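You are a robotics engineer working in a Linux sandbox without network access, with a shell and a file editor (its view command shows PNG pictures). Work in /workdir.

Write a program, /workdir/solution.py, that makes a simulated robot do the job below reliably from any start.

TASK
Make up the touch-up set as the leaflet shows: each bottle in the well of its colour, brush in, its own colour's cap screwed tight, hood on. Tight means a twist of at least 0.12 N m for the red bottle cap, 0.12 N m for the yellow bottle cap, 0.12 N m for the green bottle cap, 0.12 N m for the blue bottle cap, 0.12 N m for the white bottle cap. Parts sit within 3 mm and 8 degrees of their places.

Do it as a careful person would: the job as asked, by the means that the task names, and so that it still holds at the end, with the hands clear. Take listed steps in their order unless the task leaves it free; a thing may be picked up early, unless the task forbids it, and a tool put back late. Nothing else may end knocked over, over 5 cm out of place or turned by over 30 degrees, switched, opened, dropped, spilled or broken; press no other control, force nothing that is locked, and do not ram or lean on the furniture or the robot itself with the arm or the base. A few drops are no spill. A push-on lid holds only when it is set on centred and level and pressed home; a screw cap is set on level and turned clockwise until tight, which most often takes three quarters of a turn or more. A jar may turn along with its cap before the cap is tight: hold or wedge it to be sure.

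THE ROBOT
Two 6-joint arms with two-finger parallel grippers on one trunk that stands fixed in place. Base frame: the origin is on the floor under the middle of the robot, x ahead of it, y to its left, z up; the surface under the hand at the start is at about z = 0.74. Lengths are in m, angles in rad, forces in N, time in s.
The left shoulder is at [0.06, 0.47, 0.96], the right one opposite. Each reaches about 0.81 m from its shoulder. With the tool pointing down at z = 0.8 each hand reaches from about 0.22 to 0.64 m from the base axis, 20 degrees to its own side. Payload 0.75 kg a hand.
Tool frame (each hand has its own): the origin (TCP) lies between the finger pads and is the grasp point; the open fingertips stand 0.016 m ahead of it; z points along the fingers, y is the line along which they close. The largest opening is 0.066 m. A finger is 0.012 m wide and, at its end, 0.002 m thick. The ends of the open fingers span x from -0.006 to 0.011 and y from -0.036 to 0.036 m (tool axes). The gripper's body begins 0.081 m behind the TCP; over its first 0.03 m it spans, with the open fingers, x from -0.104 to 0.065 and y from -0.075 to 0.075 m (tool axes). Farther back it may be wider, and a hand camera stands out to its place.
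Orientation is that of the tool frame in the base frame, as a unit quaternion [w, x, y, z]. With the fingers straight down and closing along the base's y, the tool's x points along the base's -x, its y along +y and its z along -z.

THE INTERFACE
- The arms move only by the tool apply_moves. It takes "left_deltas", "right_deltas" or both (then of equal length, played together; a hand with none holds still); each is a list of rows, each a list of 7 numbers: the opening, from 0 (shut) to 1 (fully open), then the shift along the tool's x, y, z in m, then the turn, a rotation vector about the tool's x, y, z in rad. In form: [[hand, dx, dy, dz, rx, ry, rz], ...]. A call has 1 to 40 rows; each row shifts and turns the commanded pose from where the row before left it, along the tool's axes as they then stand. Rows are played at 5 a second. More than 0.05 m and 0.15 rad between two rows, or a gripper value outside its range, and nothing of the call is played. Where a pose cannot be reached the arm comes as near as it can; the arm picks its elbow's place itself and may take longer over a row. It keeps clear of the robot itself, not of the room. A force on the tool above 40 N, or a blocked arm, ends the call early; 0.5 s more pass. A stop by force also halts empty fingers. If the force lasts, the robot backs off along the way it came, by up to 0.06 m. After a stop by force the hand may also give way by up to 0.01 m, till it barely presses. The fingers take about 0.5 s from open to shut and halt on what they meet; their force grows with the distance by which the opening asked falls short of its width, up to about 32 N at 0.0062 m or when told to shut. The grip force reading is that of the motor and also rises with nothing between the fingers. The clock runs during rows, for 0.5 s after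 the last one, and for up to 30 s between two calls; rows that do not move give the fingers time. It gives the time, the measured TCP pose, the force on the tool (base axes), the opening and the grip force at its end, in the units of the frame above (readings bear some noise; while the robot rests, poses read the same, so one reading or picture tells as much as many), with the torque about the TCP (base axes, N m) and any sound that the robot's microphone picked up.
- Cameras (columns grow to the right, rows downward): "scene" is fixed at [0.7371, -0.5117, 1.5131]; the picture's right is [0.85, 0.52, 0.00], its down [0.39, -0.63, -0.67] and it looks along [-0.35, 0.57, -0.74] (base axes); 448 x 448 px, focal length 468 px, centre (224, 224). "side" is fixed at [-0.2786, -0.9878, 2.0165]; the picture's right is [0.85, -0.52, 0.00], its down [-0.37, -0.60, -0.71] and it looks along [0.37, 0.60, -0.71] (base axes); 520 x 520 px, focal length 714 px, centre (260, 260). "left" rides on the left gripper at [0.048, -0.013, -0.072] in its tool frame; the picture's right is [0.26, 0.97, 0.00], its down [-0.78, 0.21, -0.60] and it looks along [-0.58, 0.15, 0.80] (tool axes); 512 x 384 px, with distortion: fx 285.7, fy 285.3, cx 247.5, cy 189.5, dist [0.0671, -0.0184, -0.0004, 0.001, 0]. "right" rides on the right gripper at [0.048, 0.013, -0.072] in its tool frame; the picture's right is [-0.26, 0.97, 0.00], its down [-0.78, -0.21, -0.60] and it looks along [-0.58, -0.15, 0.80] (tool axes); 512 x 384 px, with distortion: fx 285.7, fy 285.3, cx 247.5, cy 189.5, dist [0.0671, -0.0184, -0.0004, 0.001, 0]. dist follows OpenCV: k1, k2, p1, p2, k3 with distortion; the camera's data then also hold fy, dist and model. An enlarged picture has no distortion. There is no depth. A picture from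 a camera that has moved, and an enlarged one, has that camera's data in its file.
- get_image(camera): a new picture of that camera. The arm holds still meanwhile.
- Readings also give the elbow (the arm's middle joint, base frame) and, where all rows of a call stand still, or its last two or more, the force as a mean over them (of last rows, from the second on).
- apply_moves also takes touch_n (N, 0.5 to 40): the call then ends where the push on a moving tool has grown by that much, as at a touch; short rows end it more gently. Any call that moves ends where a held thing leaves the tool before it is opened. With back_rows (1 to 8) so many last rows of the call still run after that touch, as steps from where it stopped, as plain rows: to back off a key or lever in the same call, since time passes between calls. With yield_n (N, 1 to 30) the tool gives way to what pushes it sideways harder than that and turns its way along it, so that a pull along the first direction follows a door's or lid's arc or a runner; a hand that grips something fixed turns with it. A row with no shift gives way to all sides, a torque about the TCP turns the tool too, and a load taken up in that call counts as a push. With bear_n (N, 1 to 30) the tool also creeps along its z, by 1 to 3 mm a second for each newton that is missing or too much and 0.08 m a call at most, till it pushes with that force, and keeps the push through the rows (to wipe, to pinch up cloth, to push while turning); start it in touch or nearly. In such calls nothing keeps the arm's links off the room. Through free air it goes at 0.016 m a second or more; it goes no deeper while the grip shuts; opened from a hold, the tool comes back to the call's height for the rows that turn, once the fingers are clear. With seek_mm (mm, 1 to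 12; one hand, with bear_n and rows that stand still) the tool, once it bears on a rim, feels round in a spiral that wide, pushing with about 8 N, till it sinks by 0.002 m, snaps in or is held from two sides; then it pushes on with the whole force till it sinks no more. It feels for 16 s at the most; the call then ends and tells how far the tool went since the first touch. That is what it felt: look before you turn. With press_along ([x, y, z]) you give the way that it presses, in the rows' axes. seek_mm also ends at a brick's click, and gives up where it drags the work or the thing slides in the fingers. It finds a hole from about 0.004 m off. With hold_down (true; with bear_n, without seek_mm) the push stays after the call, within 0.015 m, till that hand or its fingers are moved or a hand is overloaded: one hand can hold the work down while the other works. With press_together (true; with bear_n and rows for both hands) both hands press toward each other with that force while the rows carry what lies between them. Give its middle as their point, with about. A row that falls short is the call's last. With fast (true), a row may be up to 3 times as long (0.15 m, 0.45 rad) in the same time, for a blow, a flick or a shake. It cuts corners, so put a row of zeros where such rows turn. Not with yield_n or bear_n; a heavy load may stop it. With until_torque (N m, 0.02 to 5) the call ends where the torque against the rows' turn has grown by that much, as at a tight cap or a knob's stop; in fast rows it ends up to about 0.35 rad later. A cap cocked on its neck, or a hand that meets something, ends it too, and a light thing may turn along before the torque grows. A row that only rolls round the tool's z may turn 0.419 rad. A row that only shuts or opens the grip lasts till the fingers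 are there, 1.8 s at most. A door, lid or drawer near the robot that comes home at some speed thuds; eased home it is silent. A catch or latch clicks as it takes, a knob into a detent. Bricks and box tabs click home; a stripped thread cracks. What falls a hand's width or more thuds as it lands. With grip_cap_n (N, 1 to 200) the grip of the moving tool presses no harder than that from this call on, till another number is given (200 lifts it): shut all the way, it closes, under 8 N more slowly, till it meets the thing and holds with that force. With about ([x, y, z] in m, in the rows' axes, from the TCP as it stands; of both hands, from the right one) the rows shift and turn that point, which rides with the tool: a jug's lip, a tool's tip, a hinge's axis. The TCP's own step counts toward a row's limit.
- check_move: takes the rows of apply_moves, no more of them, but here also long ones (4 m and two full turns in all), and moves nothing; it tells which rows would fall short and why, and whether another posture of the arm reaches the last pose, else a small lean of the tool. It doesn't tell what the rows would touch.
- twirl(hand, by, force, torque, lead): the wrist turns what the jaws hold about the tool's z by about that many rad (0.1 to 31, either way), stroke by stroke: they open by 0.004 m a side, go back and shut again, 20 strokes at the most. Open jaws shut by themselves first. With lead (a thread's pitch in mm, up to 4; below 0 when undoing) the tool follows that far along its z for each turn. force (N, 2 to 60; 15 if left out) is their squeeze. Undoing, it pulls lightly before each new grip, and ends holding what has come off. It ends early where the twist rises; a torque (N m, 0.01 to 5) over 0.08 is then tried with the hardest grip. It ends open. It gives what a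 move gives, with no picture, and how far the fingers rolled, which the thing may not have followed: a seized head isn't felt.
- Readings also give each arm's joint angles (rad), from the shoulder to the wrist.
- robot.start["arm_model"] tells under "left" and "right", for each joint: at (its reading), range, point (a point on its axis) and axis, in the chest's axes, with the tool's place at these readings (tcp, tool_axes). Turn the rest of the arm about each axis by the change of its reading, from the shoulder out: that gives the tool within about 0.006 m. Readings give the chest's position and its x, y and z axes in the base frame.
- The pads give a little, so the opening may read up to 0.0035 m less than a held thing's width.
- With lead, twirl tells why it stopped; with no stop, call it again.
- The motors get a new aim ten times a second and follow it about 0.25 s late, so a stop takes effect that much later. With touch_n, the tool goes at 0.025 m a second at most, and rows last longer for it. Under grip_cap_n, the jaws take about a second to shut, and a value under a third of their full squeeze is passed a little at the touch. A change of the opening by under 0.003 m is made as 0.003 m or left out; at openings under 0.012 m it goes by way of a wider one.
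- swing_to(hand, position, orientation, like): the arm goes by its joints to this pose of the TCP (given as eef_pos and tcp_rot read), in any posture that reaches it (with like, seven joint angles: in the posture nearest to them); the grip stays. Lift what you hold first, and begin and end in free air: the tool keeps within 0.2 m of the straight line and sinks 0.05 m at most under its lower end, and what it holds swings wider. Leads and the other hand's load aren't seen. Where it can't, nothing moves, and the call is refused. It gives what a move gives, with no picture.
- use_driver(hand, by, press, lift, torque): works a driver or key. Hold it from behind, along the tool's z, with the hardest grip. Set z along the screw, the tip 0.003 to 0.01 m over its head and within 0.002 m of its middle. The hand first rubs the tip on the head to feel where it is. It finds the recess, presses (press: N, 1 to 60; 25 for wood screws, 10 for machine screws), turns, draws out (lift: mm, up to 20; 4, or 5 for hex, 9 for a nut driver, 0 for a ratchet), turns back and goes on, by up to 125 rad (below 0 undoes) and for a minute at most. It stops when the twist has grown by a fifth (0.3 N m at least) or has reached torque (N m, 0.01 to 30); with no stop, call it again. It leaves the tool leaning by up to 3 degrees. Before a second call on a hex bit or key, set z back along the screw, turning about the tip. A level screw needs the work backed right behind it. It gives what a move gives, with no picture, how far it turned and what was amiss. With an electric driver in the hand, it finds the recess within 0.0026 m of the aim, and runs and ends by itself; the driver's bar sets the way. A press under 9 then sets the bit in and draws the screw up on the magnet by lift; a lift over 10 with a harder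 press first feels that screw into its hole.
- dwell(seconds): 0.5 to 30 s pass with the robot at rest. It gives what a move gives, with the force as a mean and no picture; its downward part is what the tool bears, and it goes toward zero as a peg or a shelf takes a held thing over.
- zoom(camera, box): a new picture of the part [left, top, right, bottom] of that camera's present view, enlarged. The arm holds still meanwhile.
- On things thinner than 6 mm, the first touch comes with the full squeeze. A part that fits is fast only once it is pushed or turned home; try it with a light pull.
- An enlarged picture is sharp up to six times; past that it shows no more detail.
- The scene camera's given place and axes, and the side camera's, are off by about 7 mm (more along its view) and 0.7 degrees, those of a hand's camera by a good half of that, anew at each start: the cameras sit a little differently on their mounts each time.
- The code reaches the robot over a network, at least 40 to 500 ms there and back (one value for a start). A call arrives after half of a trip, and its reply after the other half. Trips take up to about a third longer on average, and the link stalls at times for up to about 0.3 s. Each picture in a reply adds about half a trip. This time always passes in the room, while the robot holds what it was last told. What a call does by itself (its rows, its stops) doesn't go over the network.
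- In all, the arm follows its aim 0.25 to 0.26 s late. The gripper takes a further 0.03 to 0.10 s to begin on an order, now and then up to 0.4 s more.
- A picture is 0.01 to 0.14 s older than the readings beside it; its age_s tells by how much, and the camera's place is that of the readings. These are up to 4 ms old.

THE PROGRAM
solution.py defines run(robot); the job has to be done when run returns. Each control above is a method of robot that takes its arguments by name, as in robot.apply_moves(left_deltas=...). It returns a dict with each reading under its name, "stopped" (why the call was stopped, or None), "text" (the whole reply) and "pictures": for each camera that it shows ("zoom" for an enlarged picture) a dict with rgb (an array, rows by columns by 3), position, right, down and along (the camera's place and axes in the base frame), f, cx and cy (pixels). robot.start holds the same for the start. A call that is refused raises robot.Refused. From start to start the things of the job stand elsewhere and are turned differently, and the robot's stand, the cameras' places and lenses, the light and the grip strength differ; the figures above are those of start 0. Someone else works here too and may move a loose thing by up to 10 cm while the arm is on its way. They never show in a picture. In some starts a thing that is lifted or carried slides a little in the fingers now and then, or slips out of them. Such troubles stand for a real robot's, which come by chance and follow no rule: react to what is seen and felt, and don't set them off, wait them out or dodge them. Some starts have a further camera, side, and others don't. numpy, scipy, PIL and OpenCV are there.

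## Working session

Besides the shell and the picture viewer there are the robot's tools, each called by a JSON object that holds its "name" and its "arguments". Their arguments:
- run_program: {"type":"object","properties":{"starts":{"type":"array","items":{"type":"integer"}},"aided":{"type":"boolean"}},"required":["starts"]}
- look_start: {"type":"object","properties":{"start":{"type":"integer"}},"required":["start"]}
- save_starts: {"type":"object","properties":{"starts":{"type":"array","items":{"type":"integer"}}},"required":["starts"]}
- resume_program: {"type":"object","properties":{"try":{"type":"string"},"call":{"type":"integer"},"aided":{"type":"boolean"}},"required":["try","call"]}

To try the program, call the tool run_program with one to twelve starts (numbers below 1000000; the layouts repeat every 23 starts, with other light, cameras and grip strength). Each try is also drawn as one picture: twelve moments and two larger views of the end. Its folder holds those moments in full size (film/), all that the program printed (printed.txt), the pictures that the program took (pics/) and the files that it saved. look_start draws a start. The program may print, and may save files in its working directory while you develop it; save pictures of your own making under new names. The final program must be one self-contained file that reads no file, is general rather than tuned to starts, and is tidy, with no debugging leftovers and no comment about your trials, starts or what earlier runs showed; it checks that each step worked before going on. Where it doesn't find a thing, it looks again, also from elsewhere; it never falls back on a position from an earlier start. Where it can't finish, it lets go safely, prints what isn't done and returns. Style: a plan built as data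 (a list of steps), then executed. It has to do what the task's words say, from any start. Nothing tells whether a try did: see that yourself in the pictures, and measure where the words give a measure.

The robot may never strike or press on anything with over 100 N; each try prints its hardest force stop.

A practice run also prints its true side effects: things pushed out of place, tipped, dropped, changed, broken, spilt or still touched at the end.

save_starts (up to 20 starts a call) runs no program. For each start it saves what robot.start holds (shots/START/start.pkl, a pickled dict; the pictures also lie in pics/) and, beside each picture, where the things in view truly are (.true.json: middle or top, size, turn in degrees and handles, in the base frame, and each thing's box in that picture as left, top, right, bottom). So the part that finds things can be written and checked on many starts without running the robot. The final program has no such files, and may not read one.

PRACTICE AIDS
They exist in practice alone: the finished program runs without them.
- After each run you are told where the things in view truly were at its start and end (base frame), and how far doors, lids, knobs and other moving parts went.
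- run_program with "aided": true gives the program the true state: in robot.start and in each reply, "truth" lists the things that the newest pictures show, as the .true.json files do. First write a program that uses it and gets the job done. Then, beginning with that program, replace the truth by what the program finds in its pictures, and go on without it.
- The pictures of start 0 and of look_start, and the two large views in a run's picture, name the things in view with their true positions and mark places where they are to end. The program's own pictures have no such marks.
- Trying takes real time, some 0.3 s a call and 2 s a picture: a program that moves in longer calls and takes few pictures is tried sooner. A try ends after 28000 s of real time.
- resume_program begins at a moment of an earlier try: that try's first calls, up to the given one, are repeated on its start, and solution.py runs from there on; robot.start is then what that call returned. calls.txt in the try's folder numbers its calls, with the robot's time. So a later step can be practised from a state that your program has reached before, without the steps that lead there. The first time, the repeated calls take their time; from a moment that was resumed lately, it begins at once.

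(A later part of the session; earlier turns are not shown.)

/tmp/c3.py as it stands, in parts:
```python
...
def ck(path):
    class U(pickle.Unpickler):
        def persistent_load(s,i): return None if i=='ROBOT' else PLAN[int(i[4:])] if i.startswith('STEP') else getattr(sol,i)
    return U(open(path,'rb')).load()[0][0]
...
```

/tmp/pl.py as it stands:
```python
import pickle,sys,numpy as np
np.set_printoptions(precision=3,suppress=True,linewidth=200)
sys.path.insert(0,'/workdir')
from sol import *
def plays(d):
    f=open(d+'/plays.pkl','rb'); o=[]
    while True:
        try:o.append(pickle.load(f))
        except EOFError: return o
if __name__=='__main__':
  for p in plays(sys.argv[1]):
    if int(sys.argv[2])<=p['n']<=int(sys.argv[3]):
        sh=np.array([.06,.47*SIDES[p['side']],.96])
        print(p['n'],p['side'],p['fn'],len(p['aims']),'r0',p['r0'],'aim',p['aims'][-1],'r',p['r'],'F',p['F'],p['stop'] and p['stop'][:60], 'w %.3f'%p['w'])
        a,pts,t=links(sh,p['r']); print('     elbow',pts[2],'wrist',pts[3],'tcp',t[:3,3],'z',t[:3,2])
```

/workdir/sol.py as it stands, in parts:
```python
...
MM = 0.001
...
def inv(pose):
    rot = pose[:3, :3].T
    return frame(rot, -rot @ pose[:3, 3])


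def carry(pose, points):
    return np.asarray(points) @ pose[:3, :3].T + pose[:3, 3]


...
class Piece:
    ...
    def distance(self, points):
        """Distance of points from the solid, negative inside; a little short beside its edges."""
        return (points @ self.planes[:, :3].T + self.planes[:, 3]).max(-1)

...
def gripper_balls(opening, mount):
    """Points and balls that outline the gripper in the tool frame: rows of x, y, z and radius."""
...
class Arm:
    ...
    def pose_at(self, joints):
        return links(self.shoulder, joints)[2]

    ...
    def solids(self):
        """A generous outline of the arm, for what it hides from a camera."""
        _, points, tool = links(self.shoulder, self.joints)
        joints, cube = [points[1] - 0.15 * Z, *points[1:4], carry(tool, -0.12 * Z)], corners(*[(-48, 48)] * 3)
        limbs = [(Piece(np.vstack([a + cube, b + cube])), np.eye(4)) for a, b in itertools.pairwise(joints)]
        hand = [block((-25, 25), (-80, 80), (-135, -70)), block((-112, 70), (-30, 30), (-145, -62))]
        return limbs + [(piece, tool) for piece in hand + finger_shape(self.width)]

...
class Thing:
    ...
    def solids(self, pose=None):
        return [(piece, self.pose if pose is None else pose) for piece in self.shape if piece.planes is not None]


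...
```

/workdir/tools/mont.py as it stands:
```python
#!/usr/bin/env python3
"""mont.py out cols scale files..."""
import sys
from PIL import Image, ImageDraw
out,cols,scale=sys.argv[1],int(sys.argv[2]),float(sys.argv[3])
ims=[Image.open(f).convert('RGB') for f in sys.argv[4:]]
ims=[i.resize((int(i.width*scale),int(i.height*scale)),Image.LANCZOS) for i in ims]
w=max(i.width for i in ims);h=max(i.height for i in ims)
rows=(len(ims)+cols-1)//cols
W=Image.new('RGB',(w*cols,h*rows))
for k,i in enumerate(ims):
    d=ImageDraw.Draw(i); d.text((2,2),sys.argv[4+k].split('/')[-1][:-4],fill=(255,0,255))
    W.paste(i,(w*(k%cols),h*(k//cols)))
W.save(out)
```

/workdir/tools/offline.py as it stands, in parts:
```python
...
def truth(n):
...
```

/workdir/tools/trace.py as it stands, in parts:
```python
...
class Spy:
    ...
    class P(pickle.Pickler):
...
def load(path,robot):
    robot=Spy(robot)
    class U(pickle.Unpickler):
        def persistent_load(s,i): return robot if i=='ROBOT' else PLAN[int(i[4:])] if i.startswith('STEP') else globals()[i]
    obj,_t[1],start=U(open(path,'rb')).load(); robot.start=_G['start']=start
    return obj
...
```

```bash
cd /workdir; cat src/30_vision.py src/50_calibration.py
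```

```text
# ---------------------------------------------------------------- pictures

class View:
    """A picture without distortion, with its camera's pose in the base frame."""

    def __init__(self, picture):
        self.rgb = cv2.GaussianBlur(picture['rgb'].astype(np.float32), (0, 0), 0.7)
        self.height, self.width = self.rgb.shape[:2]
        self.f, self.centre = picture['f'], np.array([picture['cx'], picture['cy']]) - 0.5
        u, _, vt = np.linalg.svd(np.c_[picture['right'], picture['down'], picture['along']])
        self.told = frame(u @ vt, picture['position'])
        self.pose = self.told
        self.screens = []

    @property
    def eye(self):
        return self.pose[:3, 3]

    def project(self, points):
        local = carry(inv(self.pose), points)
        depth = local[..., 2]
        return self.centre + self.f * local[..., :2] / np.maximum(depth, 1e-3)[..., None], depth

    def ray(self, pixel):
        flat = (np.asarray(pixel, float) - self.centre) / self.f
        return np.concatenate([flat, np.ones(flat.shape[:-1] + (1,))], -1) @ self.pose[:3, :3].T

    def on_level(self, pixel, z):
        ray = self.ray(pixel)
        return self.eye + ray * ((z - self.eye[2]) / np.minimum(ray[..., 2], -1e-3))[..., None]

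    def inside(self, pixels, margin=0):
        return ((pixels >= margin) & (pixels <= np.array([self.width, self.height]) - 1 - margin)).all(-1)

    def sample(self, pixels):
        grid = np.asarray(pixels, np.float32).reshape(-1, np.shape(pixels)[-2], 2)
        values = cv2.remap(self.rgb, grid, None, cv2.INTER_LINEAR, borderMode=cv2.BORDER_REPLICATE)
        return values.reshape(np.shape(pixels)[:-1] + (3,))

    def cover(self, solids, grow=0):
        """The pixels on which the (piece, pose) solids lie, and `grow` more round them."""
        mask = np.zeros((self.height, self.width), np.uint8)
        for piece, pose in solids:
            local = carry(inv(self.pose) @ pose, piece.points) - 0.01 * Z
            front, back = local[local[:, 2] > 0][:, None], local[local[:, 2] <= 0]
            cuts = front + (back - front) * front[..., 2:] / (front - back)[..., 2:]
            local = np.vstack([front[:, 0], cuts.reshape(-1, 3)]) + 0.01 * Z
            if len(local):
                pixels = (self.centre + self.f * local[:, :2] / local[:, 2:]) * 4
                cv2.fillConvexPoly(mask, cv2.convexHull(pixels.round().astype(np.int32)), 1, shift=2)
        size = 2 * abs(grow) + 1
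        return (cv2.dilate if grow > 0 else cv2.erode)(mask, np.ones((size, size), np.uint8)) > 0

    def depths(self, solids):
        """For each pixel, the depth at which it meets the first of the (piece, pose) solids."""
        depth = np.full((self.height, self.width), np.inf, np.float32)
        for piece, pose in solids:
            rows, columns = np.nonzero(self.cover([(piece, pose)]))
            heights = piece.planes[:, :3] @ carry(inv(pose), self.eye) + piece.planes[:, 3]
            slopes = self.ray(np.c_[columns, rows]) @ (pose[:3, :3] @ piece.planes[heights > 0, :3].T)
            meets = (heights[heights > 0] / np.maximum(-slopes, 1e-6)).max(1, initial=0)
            depth[rows, columns] = np.minimum(depth[rows, columns], meets)
        return depth

    def sees(self, points, solids=(), grow=0.001):
        """Whether each point is in the picture, with none of the (piece, pose) solids before it."""
        pixels, depth = self.project(points)
        seen = self.inside(pixels, 2) & (depth > 0.02)
        for piece, pose in itertools.chain(solids, self.screens):
            if piece.planes is None or not seen.any():
                continue
            back = inv(pose)
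            local, eye = carry(back, points[seen]), carry(back, self.eye)
            way = local - eye
            along = np.clip(way @ (piece.middle - eye) / (way * way).sum(1), 0, 1)
            if np.linalg.norm(eye + along[:, None] * way - piece.middle, axis=1).min() < piece.radius + grow:
                seen[seen] = ~piece.hides(local, eye, grow)
        return seen


def tones(rgb):
    """Brightness, red over green and green over blue, as logarithms."""
    log = np.log(rgb + 12)
    return np.stack([np.log(rgb.mean(-1) + 12), log[..., 0] - log[..., 1], log[..., 1] - log[..., 2]], -1)


# The way in `tones` by which a piece differs from what lies round it.
LOOKS = {'red': (0, 1, 0), 'green': (0, -1, 0), 'blue': (0, -0.3, -0.8), 'yellow': (0.2, 0, 1),
         'white': (1.2, -0.3, -1.2), 'pale': (1, 0, 0), 'bright': (0.8, 0, 0), 'dark': (-1, 0, 0), 'edge': (0, 0, 0)}


def outline(shape, pose, view, solids=(), count=160):
    """Points on the visible rims of a shape's pieces: base-frame places, outward normals in the picture, looks."""
    eye = carry(inv(pose), view.eye)
    rims = []
    for piece in shape:
        if piece.look is None or piece.facing is not None and piece.facing @ unit(eye - piece.middle) < 0.15:
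            continue
        pixels, depth = view.project(carry(pose, piece.points))
        if depth.min() < 0.005:
            continue
        loop = cv2.convexHull(pixels.astype(np.float32), returnPoints=False)[:, 0]
        steps = np.roll(pixels[loop], -1, 0) - pixels[loop]
        rims.append((piece, loop, steps, np.linalg.norm(steps, axis=1) + 1e-9))
    spacing = np.clip(sum(rim[3].sum() for rim in rims) / count, 2.5, 14)
    found = [(np.zeros((0, 3)), np.zeros((0, 2)), np.zeros((0, 3)))]
    for piece, loop, steps, sizes in rims:
        ends = np.cumsum(sizes)
        marks = np.arange(spacing / 2, ends[-1], spacing)
        k = np.searchsorted(ends, marks)
        part = (1 - (ends[k] - marks) / sizes[k])[:, None]
        points = piece.points[loop[k]] * (1 - part) + piece.points[np.roll(loop, -1)[k]] * part
        keep = np.ones(len(points), bool)
        for other in shape:
            if other is not piece and other.planes is not None and piece.facing is None:
                keep &= ~other.hides(points, eye, 0.1 * MM)
            elif other.planes is not None and other is not piece:
                keep &= ~other.hides(points, eye, -0.2 * MM)
        normals = np.c_[steps[k, 1], -steps[k, 0]] / sizes[k, None]
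        found.append((carry(pose, points[keep]), normals[keep], np.tile(LOOKS[piece.look], (keep.sum(), 1))))
    points, normals, looks = (np.concatenate(column) for column in zip(*found))
    seen = view.sees(points, solids)
    return points[seen], normals[seen], looks[seen]


def edge_profiles(view, pixels, normals, looks, reach):
    """For each rim point, how much like the wanted edge the picture is at each pixel along its normal (0 to 1),
    and where exactly that edge lies."""
    offsets = np.arange(-reach - 3, reach + 4)
    line = pixels[:, None] + offsets[:, None] * normals[:, None]
    across = normals[:, None, ::-1] * (1.2, -1.2)
    rgb = (view.sample(line - across) + view.sample(line) + view.sample(line + across)) / 3
    slope = np.linalg.norm(rgb[:, 2:] - rgb[:, :-2], axis=-1)
    before, here, after = slope[:, 1:-3], slope[:, 2:-2], slope[:, 3:-1]
    tone = tones(rgb)
    step = (tone[:, :-6] + tone[:, 1:-5] - tone[:, 5:-1] - tone[:, 6:]) / 2
    wanted = np.where(looks.any(1)[:, None], np.einsum('nok,nk->no', step, looks), np.linalg.norm(step, axis=-1))
    strength = np.clip(wanted / 0.22, 0, 1) * 0.75 + 0.25 * np.clip(np.linalg.norm(step, axis=-1) / 0.3, 0, 1)
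    strength *= (here >= before) & (here > after) & view.inside(line[:, 3:-3], 2)
    strength *= here / (here + 8) * np.sqrt(here / (here.max(1, keepdims=True) + 1e-6)) ** 0.5
    exact = offsets[3:-3] + np.clip(0.5 * (before - after) / np.minimum(before - 2 * here + after, -1e-6), -0.5, 0.5)
    return strength, exact


def rim_motion(view, points, normals, about):
    """Pixels by which each rim point moves along its normal for a nudge of the shape about a point."""
    local = carry(inv(view.pose), points)
    depth = local[:, 2:]
    pull = view.f / depth * np.c_[normals, -(normals * local[:, :2]).sum(1, keepdims=True) / depth]
    pull = pull @ view.pose[:3, :3].T
    return np.c_[pull, np.cross(points - about, pull)]


@dataclass
class Fit:
    pose: np.ndarray
    support: float = 0.0                    # share of the visible rim that lies on edges
    count: int = 0                          # visible rim points
    spread: np.ndarray = None               # covariance of a nudge of the pose
    hold: float = 0.0                       # that share for the rim that fixes the pose in its least certain direction


def spread_of(shifts, turns, axes=np.eye(3)):
    """Covariance of a nudge from its standard deviations in mm and degrees along the given axes."""
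    sizes = np.r_[np.broadcast_to(shifts, 3) * MM, np.broadcast_to(turns, 3) * DEG]
    root = np.kron(np.eye(2), axes) * np.maximum(sizes, 1e-6)
    return root @ root.T


def search(shape, pose, views, spread, solids, dice):
    """The pose within the spread whose rim lies best on edges, by ever narrower random trials, and how many pixels it moved."""
    root = np.linalg.cholesky(spread)
    motions, profiles = [], []
    rims = [(view, *outline(shape, pose, view, solids, 110)) for view in views]
    rims = [(view, points, normals, looks, rim_motion(view, points, normals, pose[:3, 3]) @ root)
            for view, points, normals, looks in rims if len(points)]
    if not rims:
        return pose, 0
    reach = int(np.clip(2.6 * max(np.linalg.norm(rim[4], axis=1).max() for rim in rims), 4, 90))
    for view, points, normals, looks, motion in rims:
        profiles.append(edge_profiles(view, view.project(points)[0], normals, looks, reach)[0])
        motions.append(motion)
    motion, profile = np.concatenate(motions).astype(np.float32), np.concatenate(profiles).astype(np.float32)
    profile = np.pad(profile, ((0, 0), (1, 1)))
    rows = np.arange(len(profile)) * profile.shape[1]
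    stiffness = motion.T @ motion / len(motion)
    trials = dice.normal(size=(1500, 6)) * 1.2
    trials[0] = 0
    blur = max(reach / 9, 1.5)
    while True:
        soft = profile.copy()
        for k in range(1, int(2 * blur) + 1):
            fade = np.float32(np.exp(-0.5 * (k / blur) ** 2))
            soft[:, k:] = np.maximum(soft[:, k:], profile[:, :-k] * fade)
            soft[:, :-k] = np.maximum(soft[:, :-k], profile[:, k:] * fade)
        soft[:, [0, -1]] = 0
        where = np.clip(trials.astype(np.float32) @ motion.T + (reach + 1.5), 0, 2 * reach + 2).astype(np.int32)
        score = soft.ravel()[where + rows].mean(1) - 0.004 * (trials ** 2).sum(1)
        best = trials[np.argsort(-score)[:25]]
        if blur < 1.2:
            return nudged(pose, root @ best[0]), abs(motion @ best[0]).max()
        jitter = np.linalg.cholesky(np.linalg.inv(np.eye(6) * 4 + stiffness * 3 / blur ** 2))
        trials = np.vstack([best, np.repeat(best, 24, 0) + dice.normal(size=(600, 6)) @ jitter.T])
        blur /= 1.6


def fit_shape(shape, guess, views, spread, solids=(), start=None, seek=True):
    """Lay a shape's rim on the edges in the views, near a guess with the given spread."""
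    pose = guess if start is None else start
    dice = np.random.default_rng(0)
    for _ in range(3 * seek):
        pose, moved = search(shape, pose, views, spread, solids, dice)
        if moved < 5:
            break
    prior = np.linalg.inv(spread)
    for width in (2.5, 1.6, 1.0, 0.8):
        motions, strengths, places, plain = [], [], [], []
        for view in views:
            points, normals, looks = outline(shape, pose, view, solids)
            if len(points):
                strength, exact = edge_profiles(view, view.project(points)[0], normals, looks, 6)
                grain = np.clip(view.f * 0.3 * MM / length(view.eye - pose[:3, 3]), 1, 2)     # pixels to which the shapes are true
                motions.append(rim_motion(view, points, normals, pose[:3, 3]) / grain)
                strengths.append(strength)
                places.append(exact / grain)
                plain.append(looks.any(1))
        if sum(map(len, motions)) < 8:
            return Fit(pose, spread=spread)
        motion, strength, exact, plain = map(np.concatenate, (motions, strengths, places, plain))
        delta, owed, rows = np.zeros(6), gap(pose, guess), np.arange(len(motion))
        for _ in range(4):
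            miss = exact - (motion @ delta)[:, None]
            weights = strength / (1 + (miss / width) ** 2) ** 2
            pick = weights.argmax(1)
            weight, place = weights[rows, pick], exact[rows, pick]
            trust = weight / max(width, 1.0) ** 2 * min(1, 25 / len(motion))
            firmness = (motion.T * trust) @ motion + prior
            delta = np.linalg.solve(firmness, (motion.T * trust) @ place + prior @ owed)
        pose = nudged(pose, delta)
        on_edge = strength * (abs(exact - (motion @ delta)[:, None]) < 1.5)
    support, pushes = np.clip(on_edge.max(1) / 0.5, 0, 1)[plain], motion[plain, :3]
    whole = pushes.T @ pushes
    slack = np.eye(3) * (0.02 * np.trace(whole) + 1)
    hold = linalg.eigvalsh((pushes.T * support) @ pushes + slack, whole + slack)[0]
    return Fit(pose, support.sum() / max(len(support), 1), len(support), np.linalg.inv(firmness), hold)


def fit_well(shape, guess, views, spread, solids=(), tries=8):
    """The best of several fits that set out from here and there within the spread."""
    dice, fits = np.random.default_rng(1), []
    for k in range(tries):
        start = nudged(guess, dice.multivariate_normal(np.zeros(6), spread) * (k > 0))
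        fits.append(fit_shape(shape, guess, views, spread, solids, start))
        if fits[-1].support > 0.78 and fits[-1].hold > 0.72 or not fits[0].count:
            break
    return max(fits, key=lambda fit: (fit.support + fit.hold) * min(fit.count / max(fits[0].count, 1) * 1.5, 1))
# ---------------------------------------------------------------- calibration

class Calibration:
    """Finds the arms' errors and the tray's place together, from all pictures of the tray and the fingers so far."""

    ARM_SPREAD = np.r_[np.array([0.7, 0.4, 0.4, 2, 2, 2]) * DEG, [4 * MM] * 3, [0.25 * DEG] * 3, [1.2 * MM] * 3]
    TRAY_SPREAD = np.array([15 * MM, 15 * MM, 0.2 * MM, 0.03 * DEG, 0.03 * DEG, 2 * DEG])

    def __init__(self, arms, tray_guess):
        self.arms, self.guess, self.tray = list(arms), tray_guess, tray_guess
        self.sightings, self.mounts = [], {}
        self.covariance = np.diag(np.r_[self.ARM_SPREAD, self.ARM_SPREAD, self.TRAY_SPREAD] ** 2)
        self.known, self.known_firmness = np.zeros(36), np.linalg.inv(self.covariance)

    @property
    def state(self):
        return np.r_[self.arms[0].errors, self.arms[1].errors, gap(self.guess, self.tray)]

    def settle(self):
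        """Sum up the pictures so far, and allow that the tray may slide a little from here on."""
        self.covariance[30:, 30:] += spread_of((0.5, 0.5, 0), (0, 0, 0.15))
        self.known, self.known_firmness = self.state, np.linalg.inv(self.covariance)
        self.sightings, self.mounts = [], {}

    def saw_fingers(self, arm, mount, spread):
        self.mounts[arm.side] = gap(arm.told_mount, mount), np.linalg.inv(spread + spread_of(0.3, 0.1))
        self.solve()

    def saw_tray(self, arm, view, fit):
        firmness = np.linalg.inv(fit.spread + spread_of(0.35, 0.08))
        self.sightings.append((arm, view.reading, inv(view.pose) @ fit.pose, firmness))
        self.solve()

    def camera_slope(self, arm, reading, point):
        """The camera's pose, and how errors nudge what it sees at a point, relative to the tray's own nudge."""
        joints = reading + arm.errors[:6]
        tool = arm.pose_at(joints)
        camera, axes = tool @ arm.mount, tool[:3, :3]
        point = carry(camera, point)
        first = 15 * self.arms.index(arm)
        slope = np.zeros((6, 36))
        slope[:, first:first + 6] = jacobian(arm.shoulder, joints, point)
        slope[:3, first + 6:first + 9] = axes
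        slope[:, first + 9:first + 12] = np.c_[np.cross(axes.T, point - camera[:3, 3]), axes.T].T
        slope[:3, first + 12:first + 15] = np.eye(3)
        return camera, slope

    def doubt(self, arm, point):
        """Covariance of the pose in which this arm's camera now shows something at a point, as against the tray."""
        slope = self.camera_slope(arm, arm.reading, carry(inv(arm.pose @ arm.mount), point))[1]
        slope[:, 30:] = -np.eye(6)
        slope[:3, 33:] = np.cross(point - self.tray[:3, 3], np.eye(3)).T
        return slope @ self.covariance @ slope.T + spread_of(0.5, 0.15)

    def solve(self):
        for _ in range(3):
            state = self.state
            firmness, pull = self.known_firmness.copy(), self.known_firmness @ (self.known - state)
            for k, arm in enumerate(self.arms):
                if arm.side in self.mounts:
                    seen, weight = self.mounts[arm.side]
                    part = slice(15 * k + 6, 15 * k + 12)
                    firmness[part, part] += weight
                    pull[part] += weight @ (seen - state[part])
            for arm, reading, seen, weight in self.sightings:
                camera, slope = self.camera_slope(arm, reading, seen[:3, 3])
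                slope[:, 30:] = -np.eye(6)
                miss = gap(camera @ seen, self.tray)
                oddity = miss @ np.linalg.solve(np.linalg.inv(weight) + slope @ self.covariance @ slope.T, miss)
                weight = weight / (1 + oddity / 15)
                firmness += slope.T @ weight @ slope
                pull += slope.T @ weight @ miss
            self.covariance = np.linalg.inv(firmness)
            state += self.covariance @ pull
            self.arms[0].errors, self.arms[1].errors = state[:15], state[15:30]
            self.tray = nudged(self.guess, state[30:])
```

```bash
cd /workdir; python3 - <<'E'
import pickle
f=open('runs/027_start222/truth.pkl','rb')
while True:
    try:n,t,tr=pickle.load(f)
    except EOFError: break
    if 180<n<335:
        for x in tr:
            if 'hood' in x['name']: print(n,round(t),x['centre'],x['yaw'],x['tilt'])
E
python3 /tmp/pl.py runs/027_start222 297 312 | grep -v "^ " | cut -c1-60;python3 /tmp/pl.py runs/027_start222 297 312 | grep "^ "; sed -n 150,159p runs/027_start222/log.txt | cut -c1-150; cat /tmp/c3.py | head -30
```

```text
182 311 [0.545, -0.204, 0.801] 179.0 0
184 317 [0.545, -0.204, 0.801] 179.0 0
186 323 [0.545, -0.204, 0.801] 179.0 0
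192 331 [0.545, -0.204, 0.801] 179.0 0
193 331 [0.545, -0.204, 0.801] 179.0 0
199 340 [0.545, -0.204, 0.801] 179.0 0
201 367 [0.545, -0.204, 0.801] 179.0 0
207 377 [0.545, -0.204, 0.801] 179.0 0
208 377 [0.545, -0.204, 0.801] 179.0 0
214 385 [0.545, -0.204, 0.801] 179.0 0
216 389 [0.545, -0.204, 0.801] 179.0 0
222 398 [0.545, -0.204, 0.801] 179.0 0
223 398 [0.545, -0.204, 0.801] 179.0 0
229 407 [0.545, -0.204, 0.801] 179.0 0
231 411 [0.545, -0.204, 0.801] 179.0 0
237 421 [0.545, -0.204, 0.801] 179.0 0
238 421 [0.545, -0.204, 0.801] 179.0 0
244 429 [0.545, -0.204, 0.801] 179.0 0
246 438 [0.545, -0.204, 0.801] 179.0 0
252 448 [0.545, -0.204, 0.801] 179.0 0
253 448 [0.545, -0.204, 0.801] 179.0 0
254 448 [0.545, -0.204, 0.801] 179.0 0
260 456 [0.545, -0.204, 0.801] 179.0 0
263 475 [0.545, -0.204, 0.801] 179.0 0
269 486 [0.545, -0.204, 0.801] 179.0 0
270 486 [0.545, -0.204, 0.801] 179.0 0
271 486 [0.545, -0.204, 0.801] 179.0 0
277 495 [0.545, -0.204, 0.801] 179.0 0
280 507 [0.545, -0.204, 0.801] 179.0 0
282 509 [0.545, -0.204, 0.801] 179.0 0
288 520 [0.545, -0.204, 0.801] 179.0 0
289 520 [0.545, -0.204, 0.801] 179.0 0
290 520 [0.545, -0.204, 0.801] 179.0 0
296 528 [0.545, -0.204, 0.801] 179.0 0
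298 564 [0.545, -0.204, 0.801] 179.0 0
301 583 [0.545, -0.204, 0.801] 179.0 0
307 594 [0.545, -0.204, 0.801] 179.0 0
313 603 [0.545, -0.204, 0.801] 179.0 0
319 615 [0.545, -0.204, 0.801] 179.0 0
320 615 [0.545, -0.204, 0.801] 179.0 0
321 615 [0.545, -0.204, 0.801] 179.0 0
327 623 [0.546, -0.214, 0.801] -180.0 10
329 643 [0.546, -0.22, 0.799] -178.0 13
331 651 [0.546, -0.22, 0.799] -178.0 13
297 left ['follow', 'travel', 'hover'] 25 r0 [-0.754  0.462 
299 left ['follow', 'travel', 'park'] 18 r0 [-0.834  0.745  
300 right ['follow', 'travel', 'hover'] 17 r0 [ 0.176 -0.476
302 right ['follow', 'slide', 'take'] 3 r0 [ 0.88   0.853  1
303 right ['follow', 'slide', 'take'] 3 r0 [ 0.873  0.915  1
304 right ['grip', 'take', 'fetch'] 1 r0 [ 0.871  0.958  1.0
305 right ['follow', 'slide', 'lift'] 4 r0 [ 0.871  0.962  0
306 right ['follow', 'travel', 'put_down'] 25 r0 [ 0.869  0.
308 right ['follow', 'slide', 'put_down'] 3 r0 [ 1.     0.92
309 right ['follow', 'slide', 'put_down'] 3 r0 [ 1.     0.97
310 right ['grip', 'release', 'put_down'] 1 r0 [ 1.002  0.99
311 right ['follow', 'slide', 'release'] 4 r0 [ 1.002  0.991
312 right ['follow', 'travel', 'hover'] 7 r0 [ 1.002  0.92  
     elbow [0.227 0.287 1.14 ] wrist [0.401 0.097 0.986] tcp [0.446 0.01  0.812] z [ 0.226 -0.436 -0.871]
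     elbow [-0.022  0.484  1.254] wrist [0.269 0.433 1.201] tcp [0.266 0.436 1.001] z [-0.015  0.013 -1.   ]
     elbow [ 0.228 -0.266  1.113] wrist [ 0.408 -0.048  1.012] tcp [ 0.444 -0.019  0.817] z [ 0.177  0.148 -0.973]
     elbow [ 0.236 -0.26   1.096] wrist [ 0.416 -0.046  0.987] tcp [ 0.45  -0.014  0.792] z [ 0.172  0.158 -0.972]
     elbow [ 0.24  -0.256  1.084] wrist [ 0.419 -0.044  0.969] tcp [ 0.454 -0.012  0.775] z [ 0.178  0.158 -0.971]
     elbow [ 0.24  -0.256  1.083] wrist [ 0.419 -0.043  0.969] tcp [ 0.455 -0.012  0.775] z [ 0.18   0.155 -0.971]
     elbow [ 0.236 -0.262  1.099] wrist [ 0.421 -0.043  1.008] tcp [ 0.455 -0.013  0.814] z [ 0.173  0.151 -0.973]
     elbow [ 0.209 -0.238  1.091] wrist [0.365 0.005 1.008] tcp [0.358 0.017 0.808] z [-0.033  0.059 -0.998]
     elbow [ 0.212 -0.233  1.078] wrist [0.366 0.006 0.982] tcp [0.36  0.016 0.783] z [-0.029  0.048 -0.998]
     elbow [ 0.213 -0.231  1.075] wrist [0.365 0.007 0.975] tcp [0.358 0.016 0.775] z [-0.036  0.046 -0.998]
     elbow [ 0.213 -0.231  1.074] wrist [0.365 0.007 0.974] tcp [0.358 0.017 0.775] z [-0.035  0.048 -0.998]
     elbow [ 0.208 -0.239  1.094] wrist [0.364 0.006 1.019] tcp [0.357 0.016 0.82 ] z [-0.039  0.048 -0.998]
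     elbow [ 0.207 -0.303  1.169] wrist [ 0.364 -0.124  0.987] tcp [ 0.367 -0.017  0.818] z [ 0.015  0.535 -0.845]
[184 317s cpu55]     red cap None [ 535. -126.  766.] axis [-0.  0.  1.] true-est [ 2.8  5.9 -0.5] yaw -179 tilt 0
[184 317s cpu55]     hood None [ 542. -211.  800.] axis [-0.  0.  1.] true-est [3.3 6.9 0.6] yaw 179 tilt 0
[184 317s cpu55]     white bottle None [472. 258. 780.] axis [-0. -0.  1.] true-est [-1.8  5.5 -0.4] yaw -1 tilt 0
[184 317s cpu55]     white cap None [ 349. -156.  765.] axis [-0.  0.  1.] true-est [ 2.5  4.1 -0.4] yaw -112 tilt 0
[184 317s cpu55]     brush None [526. -49. 760.] axis [ 0.63 -0.78  0.01] true-est [-1.   5.5 -0.3] yaw 40 tilt 90
[184 317s cpu55]     brush None [642. 282. 761.] axis [0.34 0.94 0.  ] true-est [-2.3  7.1 -0.9] yaw 161 tilt 90
[184 317s cpu55]     brush None [467. -36. 760.] axis [-0.46  0.89 -0.  ] true-est [0.4 2.4 0.3] yaw -152 tilt 90
[184 317s cpu55]     brush None [ 353. -196.  760.] axis [-0.99 -0.16  0.01] true-est [3.4 3.3 0.4] yaw -81 tilt 90
[184 317s cpu55]     brush None [354. 282. 760.] axis [ 1.   -0.05 -0.01] true-est [-1.7  3.6 -0.3] yaw 88 tilt 90
[184 317s cpu55] step yellow bottle into its well
import sys; sys.path.insert(0,'/workdir/tools')
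from offline import *
import sol
def ck(path):
    class U(pickle.Unpickler):
        def persistent_load(s,i): return None if i=='ROBOT' else PLAN[int(i[4:])] if i.startswith('STEP') else getattr(sol,i)
    return U(open(path,'rb')).load()[0][0]
def takeable(w,t):
    """least cost of any grip at the thing's place"""
    poses=likenesses(t.kind,t.pose,ROLLS); solids=w.solids(t); best=(np.inf,None)
    grips,widths,risks=G
    up=poses[:,2,:3]
    r,c=np.nonzero((abs(up@grips[:,:3,1].T)<LIM)&(up@grips[:,:3,2].T<-.42))
    for a in w.arms.values():
        tools=poses[r]@grips[c]; cost=posture_cost(a,tools)+risks[c]/2+np.where(np.isfinite(posture_cost(a,tools@BACK_OFF)+posture_cost(a,raised(tools,.03))),0,np.inf)
        for wd in np.unique(widths[c]):
            s=(widths[c]==wd)&np.isfinite(cost)
            if s.any(): cost[s]+=np.maximum(crowding_cost(a,tools[s],wd+2*SPARE,solids),crowding_cost(a,tools[s]@shift(-.02*Z),wd+2*SPARE,solids))
        if cost.min()<best[0]: best=(cost.min(),widths[c][cost.argmin()])
    return best
ROLLS=(0,13,-13); LIM=.26
if __name__=='__main__':
    w=ck('/workdir/runs/022_start0/ck/0389.pkl'); 
    for t in w.loose():
        if t.kind=='brush': print((carry(inv(w.tray),t.at)/MM).round(1),t.axis.round(2)); b=t
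    w.things=[t for t in w.things if t.home]+[b]
    if len(sys.argv)>1: exec(sys.argv[1])
    G=list(grips_of(b,HOLDS["brush"],w.arms['left'].mount)); print(takeable(w,b))
    xs=np.arange(-124,-65,8); 
    for y in (-60,):
```

```bash
cd /workdir; cat > /tmp/c5.py <<'E'
import sys; sys.path.insert(0,'/tmp')
from c3 import *
from pl import plays
np.set_printoptions(precision=3,suppress=True,linewidth=200)
w=ck('/workdir/runs/027_start222/ck/0296.pkl')
hood=[t for t in w.things if t.kind=='hood'][0]; print(hood.pose)
for p in plays('/workdir/runs/027_start222'):
    if 318<=p['n']<=328:
        a=w.arms[p['side']]; B=gripper_balls(p['w'],a.mount)
        t=a.pose_at(p['r']+a.errors[:6]); P=carry(t,B[:,:3])
        d=np.min([pc.distance(carry(inv(po),P))-B[:,3] for pc,po in hood.solids()],0); k=d.argmin()
        print(p['n'],p['side'],p['fn'],'tcp',t[:3,3],'z',t[:3,2],'x',t[:3,0],'min',(d.min()/MM).round(1),(B[k]/MM).round(),P[k],'F',p['F'])
E
python3 /tmp/c5.py; python3 tools/mont.py /tmp/m.png 3 1 runs/027_start222/tr/009[2-5].jpg runs/027_start222/film/04*.png runs/027_start222/film/05*.png
```

```text
[[-0.027  1.    -0.     0.542]
 [-1.    -0.027  0.    -0.211]
 [ 0.     0.     1.     0.8  ]
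 [ 0.     0.     0.     1.   ]]
318 right ['follow', 'travel', 'bring'] tcp [0.53  0.012 0.894] z [ 0.232  0.834 -0.501] x [0.138 0.482 0.865] min 31.6 [ -99.   12. -120.   11.] [ 0.5   -0.139  0.868] F [-6.2 -4.4  1.4]
322 right ['follow', 'slide', 'steer'] tcp [0.53  0.013 0.875] z [ 0.228  0.832 -0.505] x [0.134 0.487 0.863] min 32.4 [ -99.   12. -120.   11.] [ 0.501 -0.138  0.851] F [-5.2 -4.8  3. ]
323 right ['follow', 'slide', 'steer'] tcp [0.533 0.011 0.862] z [ 0.227  0.833 -0.504] x [0.137 0.485 0.863] min 31.1 [ -99.   12. -120.   11.] [ 0.503 -0.14   0.837] F [-6.4 -4.   2.8]
324 right ['follow', 'slide', 'steer'] tcp [0.533 0.012 0.832] z [ 0.228  0.835 -0.5  ] x [0.13  0.483 0.866] min 32.0 [ -99.   12. -120.   11.] [ 0.505 -0.139  0.806] F [-3.6 -2.6  3.5]
325 right ['grip', 'release', 'bring'] tcp [0.533 0.012 0.83 ] z [ 0.227  0.835 -0.502] x [0.133 0.484 0.865] min 31.8 [ -99.   12. -120.   11.] [ 0.504 -0.139  0.805] F [-5.5 -4.   3. ]
326 right ['follow', 'slide', 'release'] tcp [ 0.523 -0.025  0.852] z [ 0.225  0.834 -0.504] x [0.13  0.487 0.864] min -6.1 [ -99.   12. -120.   11.] [ 0.495 -0.177  0.827] F [ 6.5  4.8 -4.6]
328 right ['follow', 'travel', 'hover'] tcp [ 0.531 -0.076  0.817] z [ 0.185  0.138 -0.973] x [-0.622  0.783 -0.007] min 42.4 [-10. -67. -87.  12.] [ 0.471 -0.136  0.886] F [-8.5 -7.8  1. ]
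```

View /tmp/m.png

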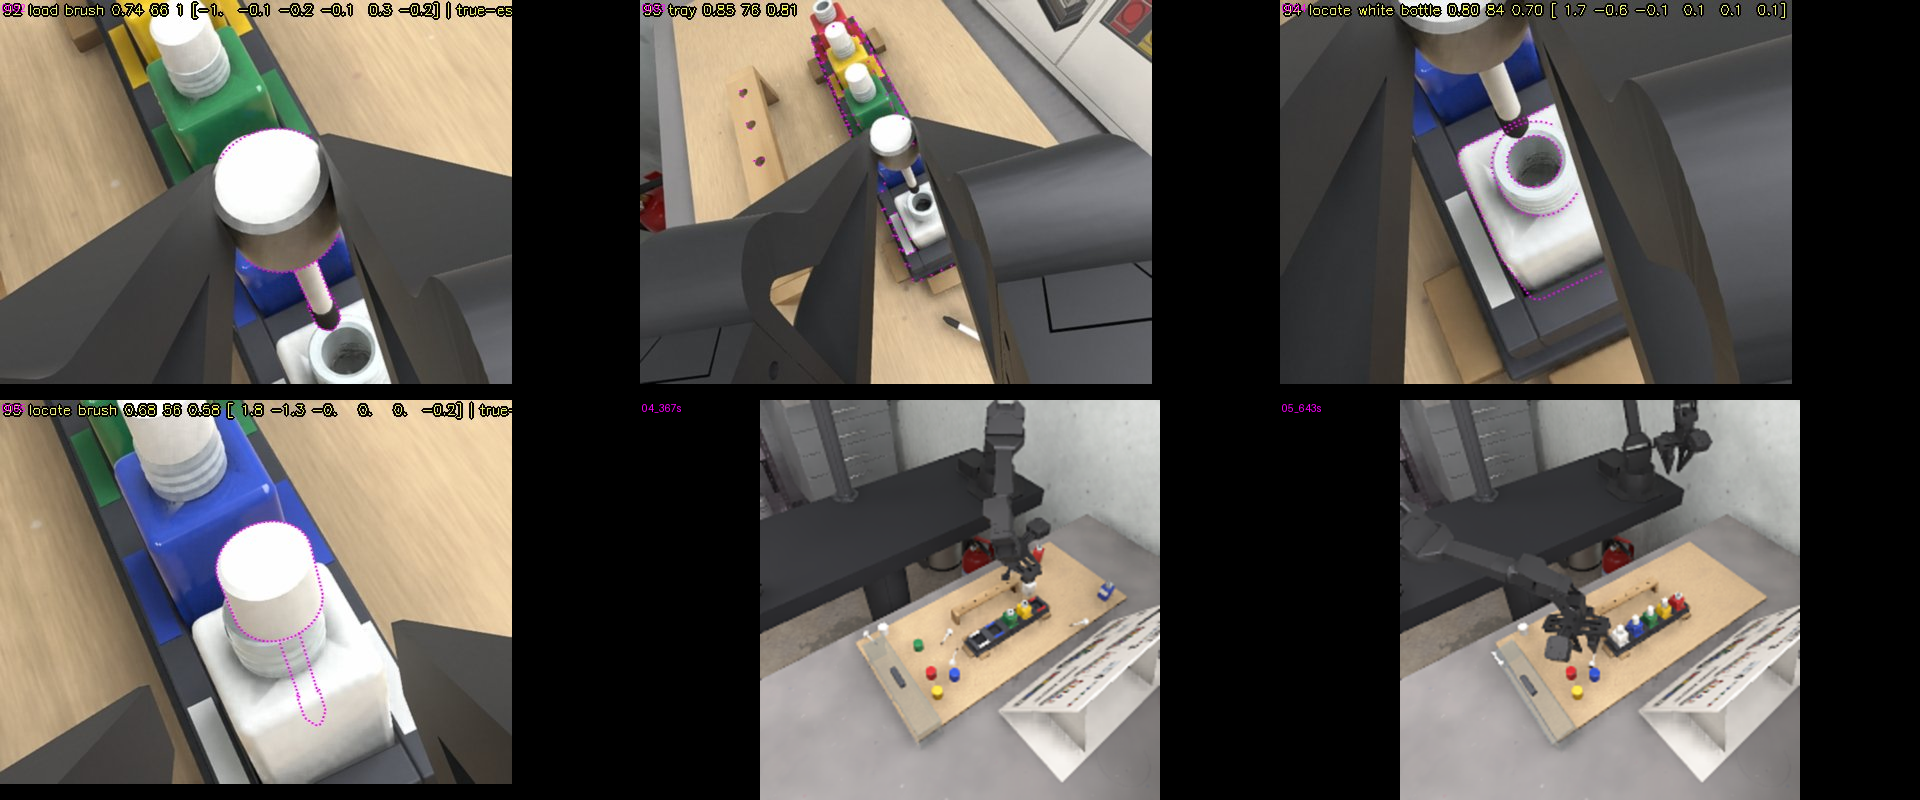

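```bash
cd /workdir; awk '/step a brush into the red/{f=1} /step green cap/{f=0} f' runs/027_start208/log.txt | grep -v "pic .* tray\| find \| plan \|axis \[" | cut -c1-210; echo; awk '/step a brush into the red/{f=1} /step green cap/{f=0} f' runs/027_start211/log.txt | grep -v "pic .* tray\| find \|axis \[" | uniq | cut -c1-210 | grep -v "plan brush 1[0-9]\."; python3 - <<'E'
import pickle
f=open('/workdir/runs/027_start208/truth.pkl','rb'); seen={}
while True:
    try:n,t,tr=pickle.load(f)
    except EOFError: break
    if n>400:
        for x in tr:
            if 'brush' in x['name']: seen[round(x['centre'][1]/0.025)]=(n,x['centre'],x['tilt'])
print(seen)
E
```

```text
[279 633s cpu227] step a brush into the red bottle
[281 651s cpu238] pic 84 locate brush 0.89 129 0.87 [ 6.3  5.4 -0.1 -0.2  0.1  0.4] | true-est [-4.6  1.4  0.2] yaw 122 tilt 90
[283 656s cpu240] pic 85 locate brush 0.88 127 0.86 [ 0.3  0.  -0.2 -0.1 -0.1 -0. ] | true-est [-4.9  1.4  0.5] yaw 122 tilt 90
[285 659s cpu240] at grip [-0.3  3.6 -0.5  0.3 -0.1 -0.3]
[286 660s cpu240] take brush width 14.8 of 16.0 open 24
[289 666s cpu240] pic 86 load brush 0.71 106 1 [-2.5 -0.1 -0.6  0.  -0.1  0.1] | true-est [-4.7  0.4  1.2] yaw -151 tilt 91
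[291 670s cpu240] down [-1.1  0.  -0.4  0.1  0.1 -0.1]
[296 683s cpu241] pic 87 locate brush 0.57 95 0.51 [ 5.8 -4.3 -0.6  1.4  0.8 -0.6] | true-est [-5.8  1.8 -1.4] yaw -152 tilt 82
[298 686s cpu241] pic 88 locate brush 0.61 96 0.54 [ 0.1  0.3 -0.2  0.7  0.2  0.6] | true-est [-5.9  1.6 -1.2] yaw -152 tilt 82
[300 689s cpu241] at grip [-1.  -2.   0.8 -0.1 -0.  -0. ]
[301 690s cpu241] take brush width 14.4 of 16.0 open 32
[304 697s cpu242] pic 89 load brush 0.90 48 2 [ 2.9  0.2 10.8 -0.2 18.  -0.2] | true-est [-15.7   0.2   6.9] yaw 93 tilt 6
[306 697s cpu242] pic 91 locate red bottle 0.92 83 0.88 [ 0.8 -0.1 -0.1  0.1 -0.2  0.3] | true-est [-5.7  1.9  0.1] yaw -90 tilt 0
[307 702s cpu242] steer z 47 miss [-1.6  0.3  0.5] F [-3.6  3.5 -0.3]
[308 703s cpu242] steer z 34 miss [-0.5  1.1 -0.3] F [ 1.5 -1.5  2.1]
[309 705s cpu242] steer z 1 miss [ 8.3  2.7 14.8] F [ 2.3 -1.9  4.5]
[310 707s cpu242] steer z 62 miss [ 0.1 -0.5 -0.2] F [ 0.1 -0.2 -5.1]
[311 707s cpu242] pic 92 load brush 0.49 48 2 [ 5.8 -0.1  1.   0.1 13.2  0. ] | true-est [-23.6  -2.1  10.9] yaw 89 tilt 31
[313 707s cpu243] pic 94 locate red bottle 0.28 27 0.21 [ 0.6 -0.   0.  -0.   0.  -0.1] | true-est [-5.3  0.9  0.1] yaw -90 tilt 0
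[314 712s cpu243] steer z 47 miss [ 0.4 -0.2 -0.1] F [ 1.5 -1.5  2.3]
[315 713s cpu243] steer z 34 miss [-0.3  1.7 -0.1] F [ 0.1 -1.4  2.6]
[316 715s cpu243] steer z 1 miss [-0.1  0.5  0.7] F [ 2.7 -1.4  2.7]
[325 733s cpu243] TROUBLE a brush into the red bottle: the brush is not in its place
[331 747s cpu244] pic 95 locate red bottle 0.71 232 0.61 [ 1.6 -1.1  0.1  0.   0.  -0. ] | true-est [-4.8  0.4 -0.1] yaw -90 tilt 0
[331 747s cpu244] pic 96 locate red cap 0.23 175 0.23 [-7.  -0.9 -0.2 -0.  -0.  -0.1] | true-est [  55.2 -444.7  -63.8] yaw -20 tilt 0
[331 747s cpu244] pic 97 locate red cap 0.22 176 0.21 [-4.9 -0.5 -0.   0.  -0.1 -0. ] | true-est [  53.1 -445.1  -59. ] yaw -20 tilt 0
[374 837s cpu254] pic 118 fixed 0.94 63
[378 837s cpu255] pic 119 fixed 0.78 151
[393 896s cpu297] orient blue cap [nan 0.7] after 0
[393 896s cpu297] orient green cap [nan 0.6] after 0
[393 896s cpu297] orient yellow cap [nan -0.] after 0
[393 896s cpu297] orient red cap [nan 0.1] after 0
[393 896s cpu297] orient white cap [nan -0.] after 0
[393 896s cpu297] survey tray [492.   77.6 782. ] -0.73 missing []
[393 896s cpu297] step a brush into the red bottle
[395 921s cpu305] pic 120 locate brush 0.79 99 0.78 [ 0.1 -0.1  0.4 -0.   0.   1.2] | true-est [-5.2  0.9 -0.2] yaw 83 tilt 15
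[397 924s cpu305] at grip [ 1.3 -0.8 -0.2 -0.  -0.   0.1]
[398 926s cpu305] take brush width 14.4 of 16.0 open 32
[401 930s cpu306] pic 121 load brush 0.62 71 2 [-0.9 -0.6  0.1  0.6  0.1 -0. ] | true-est [-6.7  0.8  0.4] yaw 51 tilt 1
[403 930s cpu306] pic 123 locate red bottle 0.94 114 0.93 [ 0.5 -0.3 -0.1 -0.1  0.1  0.2] | true-est [-5.3  0.7  0. ] yaw -90 tilt 0
[404 933s cpu306] steer z 47 miss [-0.6  0.2 -1.4] F [ 1.  -1.1  2.8]
[405 935s cpu306] steer z 34 miss [-0.7  1.2 -1.2] F [-0.7 -0.3  2.3]
[406 937s cpu306] steer z 1 miss [-0.3  0.2 -0.2] F [-0.5 -0.3  3.9]
[409 940s cpu306] pic 124 locate brush 0.88 45 0.82 [-0.1 -0.7  0.1 -0.   0.  -0.1] | true-est [-6.3  1.4  0.7] yaw 51 tilt 0

[311 690s cpu230] step a brush into the red bottle
[311 690s cpu238] plan brush 43.1 left w12 tilt21>8 to [0.551 0.295 0.76 ] | left w16 tilt30>60 to [0.484 0.132 0.805] checks 187
[311 690s cpu247] plan brush 43.1 left w12 tilt21>8 to [0.551 0.295 0.76 ] | left w16 tilt30>60 to [0.484 0.132 0.807] checks 187
[314 716s cpu247] pic 94 locate brush 0.90 127 0.80 [ 1.3  1.   0.4 -0.6 -1.  -0.8] | true-est [-0.3  1.  -0.4] yaw -120 tilt 95
[316 719s cpu247] at grip [-0.8  0.2 -1.  -0.1  0.1  0.2]
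[317 720s cpu247] take brush width 0.0 of 12.0 open 28
[318 721s cpu247] TROUBLE a brush into the red bottle: missed the brush
[325 736s cpu247] pic 95 locate red bottle 0.95 232 0.93 [ 1.2 -0.7  0.1 -0.   0.1  0.1] | true-est [ 0.5  0.6 -0.1] yaw -90 tilt 0
[325 736s cpu248] pic 96 locate red cap 0.26 180 0.21 [-5.6 -1.2 -0.   0.  -0.  -0. ] | true-est [  93.1 -387.3  -64. ] yaw 140 tilt 0
[325 736s cpu248] pic 97 locate red cap 0.29 175 0.22 [-4.   1.8 -0.2 -0.  -0.  -0. ] | true-est [  91.5 -390.3  -58.8] yaw 140 tilt 0
[368 816s cpu257] pic 118 fixed 0.74 50
[369 816s cpu258] pic 119 fixed 0.86 150
[372 816s cpu268] orient blue cap [nan 0.4] after 0
[372 816s cpu268] orient green cap [nan 0.4] after 0
[372 816s cpu268] orient yellow cap [nan  0.] after 0
[375 832s cpu269] orient red cap [nan 0.7] after 2
[375 832s cpu269] orient white cap [nan -0.] after 0
[375 832s cpu269] survey tray [484.1  30.1 782. ] -0.06 missing []
[375 832s cpu269] step a brush into the red bottle
[375 832s cpu277] plan brush 42.4 left w4 tilt0>15 to [0.511 0.326 0.76 ] | left w16 tilt30>60 to [0.485 0.13  0.805] checks 186
[375 832s cpu285] plan brush 42.4 left w4 tilt0>15 to [0.511 0.326 0.76 ] | left w16 tilt30>60 to [0.485 0.13  0.807] checks 187
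[378 857s cpu286] pic 120 locate brush 0.77 130 0.77 [-1.6  0.3  0.1 -0.   0.2  2.4] | true-est [ 0.8  0.7 -0.9] yaw -115 tilt 97
[380 860s cpu286] at grip [-1.   0.8 -1.7 -0.1 -0.  -0.1]
[381 861s cpu286] take brush width 2.5 of 4.0 open 12
[384 865s cpu286] pic 121 load brush 0.85 74 1 [-0.6  0.4 -0.6 -0.1  6.4  0.6] | true-est [-0.9  2.1 -1.1] yaw -59 tilt 83
[386 868s cpu286] down [-1.  -0.7 -0.6 -0.2  0.1  0. ]
[390 874s cpu287] pic 122 locate brush 0.95 98 0.89 [-1.5  4.5 -0.6  0.   0.4  0.9] | true-est [-0.1  1.   0.7] yaw -59 tilt 90
[392 876s cpu287] at grip [-0.8  0.1 -0.   0.   0.  -0. ]
[393 877s cpu287] take brush width 14.5 of 16.0 open 32
[396 886s cpu287] pic 123 load brush 0.82 77 1 [ 1.5  0.9 -1.4 -0.3  0.5 -0.3] | true-est [ 0.5 -1.7 -1.2] yaw 106 tilt 1
[398 886s cpu287] pic 125 locate red bottle 0.98 84 0.96 [ 0.1  1.2 -0.3 -0.2 -0.   0.1] | true-est [ 0.4 -0.7  0.2] yaw -90 tilt 0
[399 888s cpu287] steer z 47 miss [-1.5 -2.6  0.5] F [-4.9  4.4  2. ]
[400 889s cpu287] steer z 34 miss [-0.5  0.  -0.3] F [ 0.4 -1.4  1.9]
[401 891s cpu287] steer z 0 miss [ 1.4 -1.6  3.8] F [-5.9  5.4  6.7]
[404 894s cpu287] pic 126 locate brush 0.72 70 0.60 [ 0.  -1.3  0.4 -0.1  0.   0.2] | true-est [ 1.4 -0.5  0.4] yaw 119 tilt 0
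{1: (693, [0.486, 0.031, 0.806], 0), -1: (693, [0.487, -0.02, 0.806], 0), 5: (693, [0.486, 0.13, 0.806], 0), 7: (693, [0.487, 0.18, 0.806], 0), 3: (693, [0.487, 0.079, 0.806], 0)}
```

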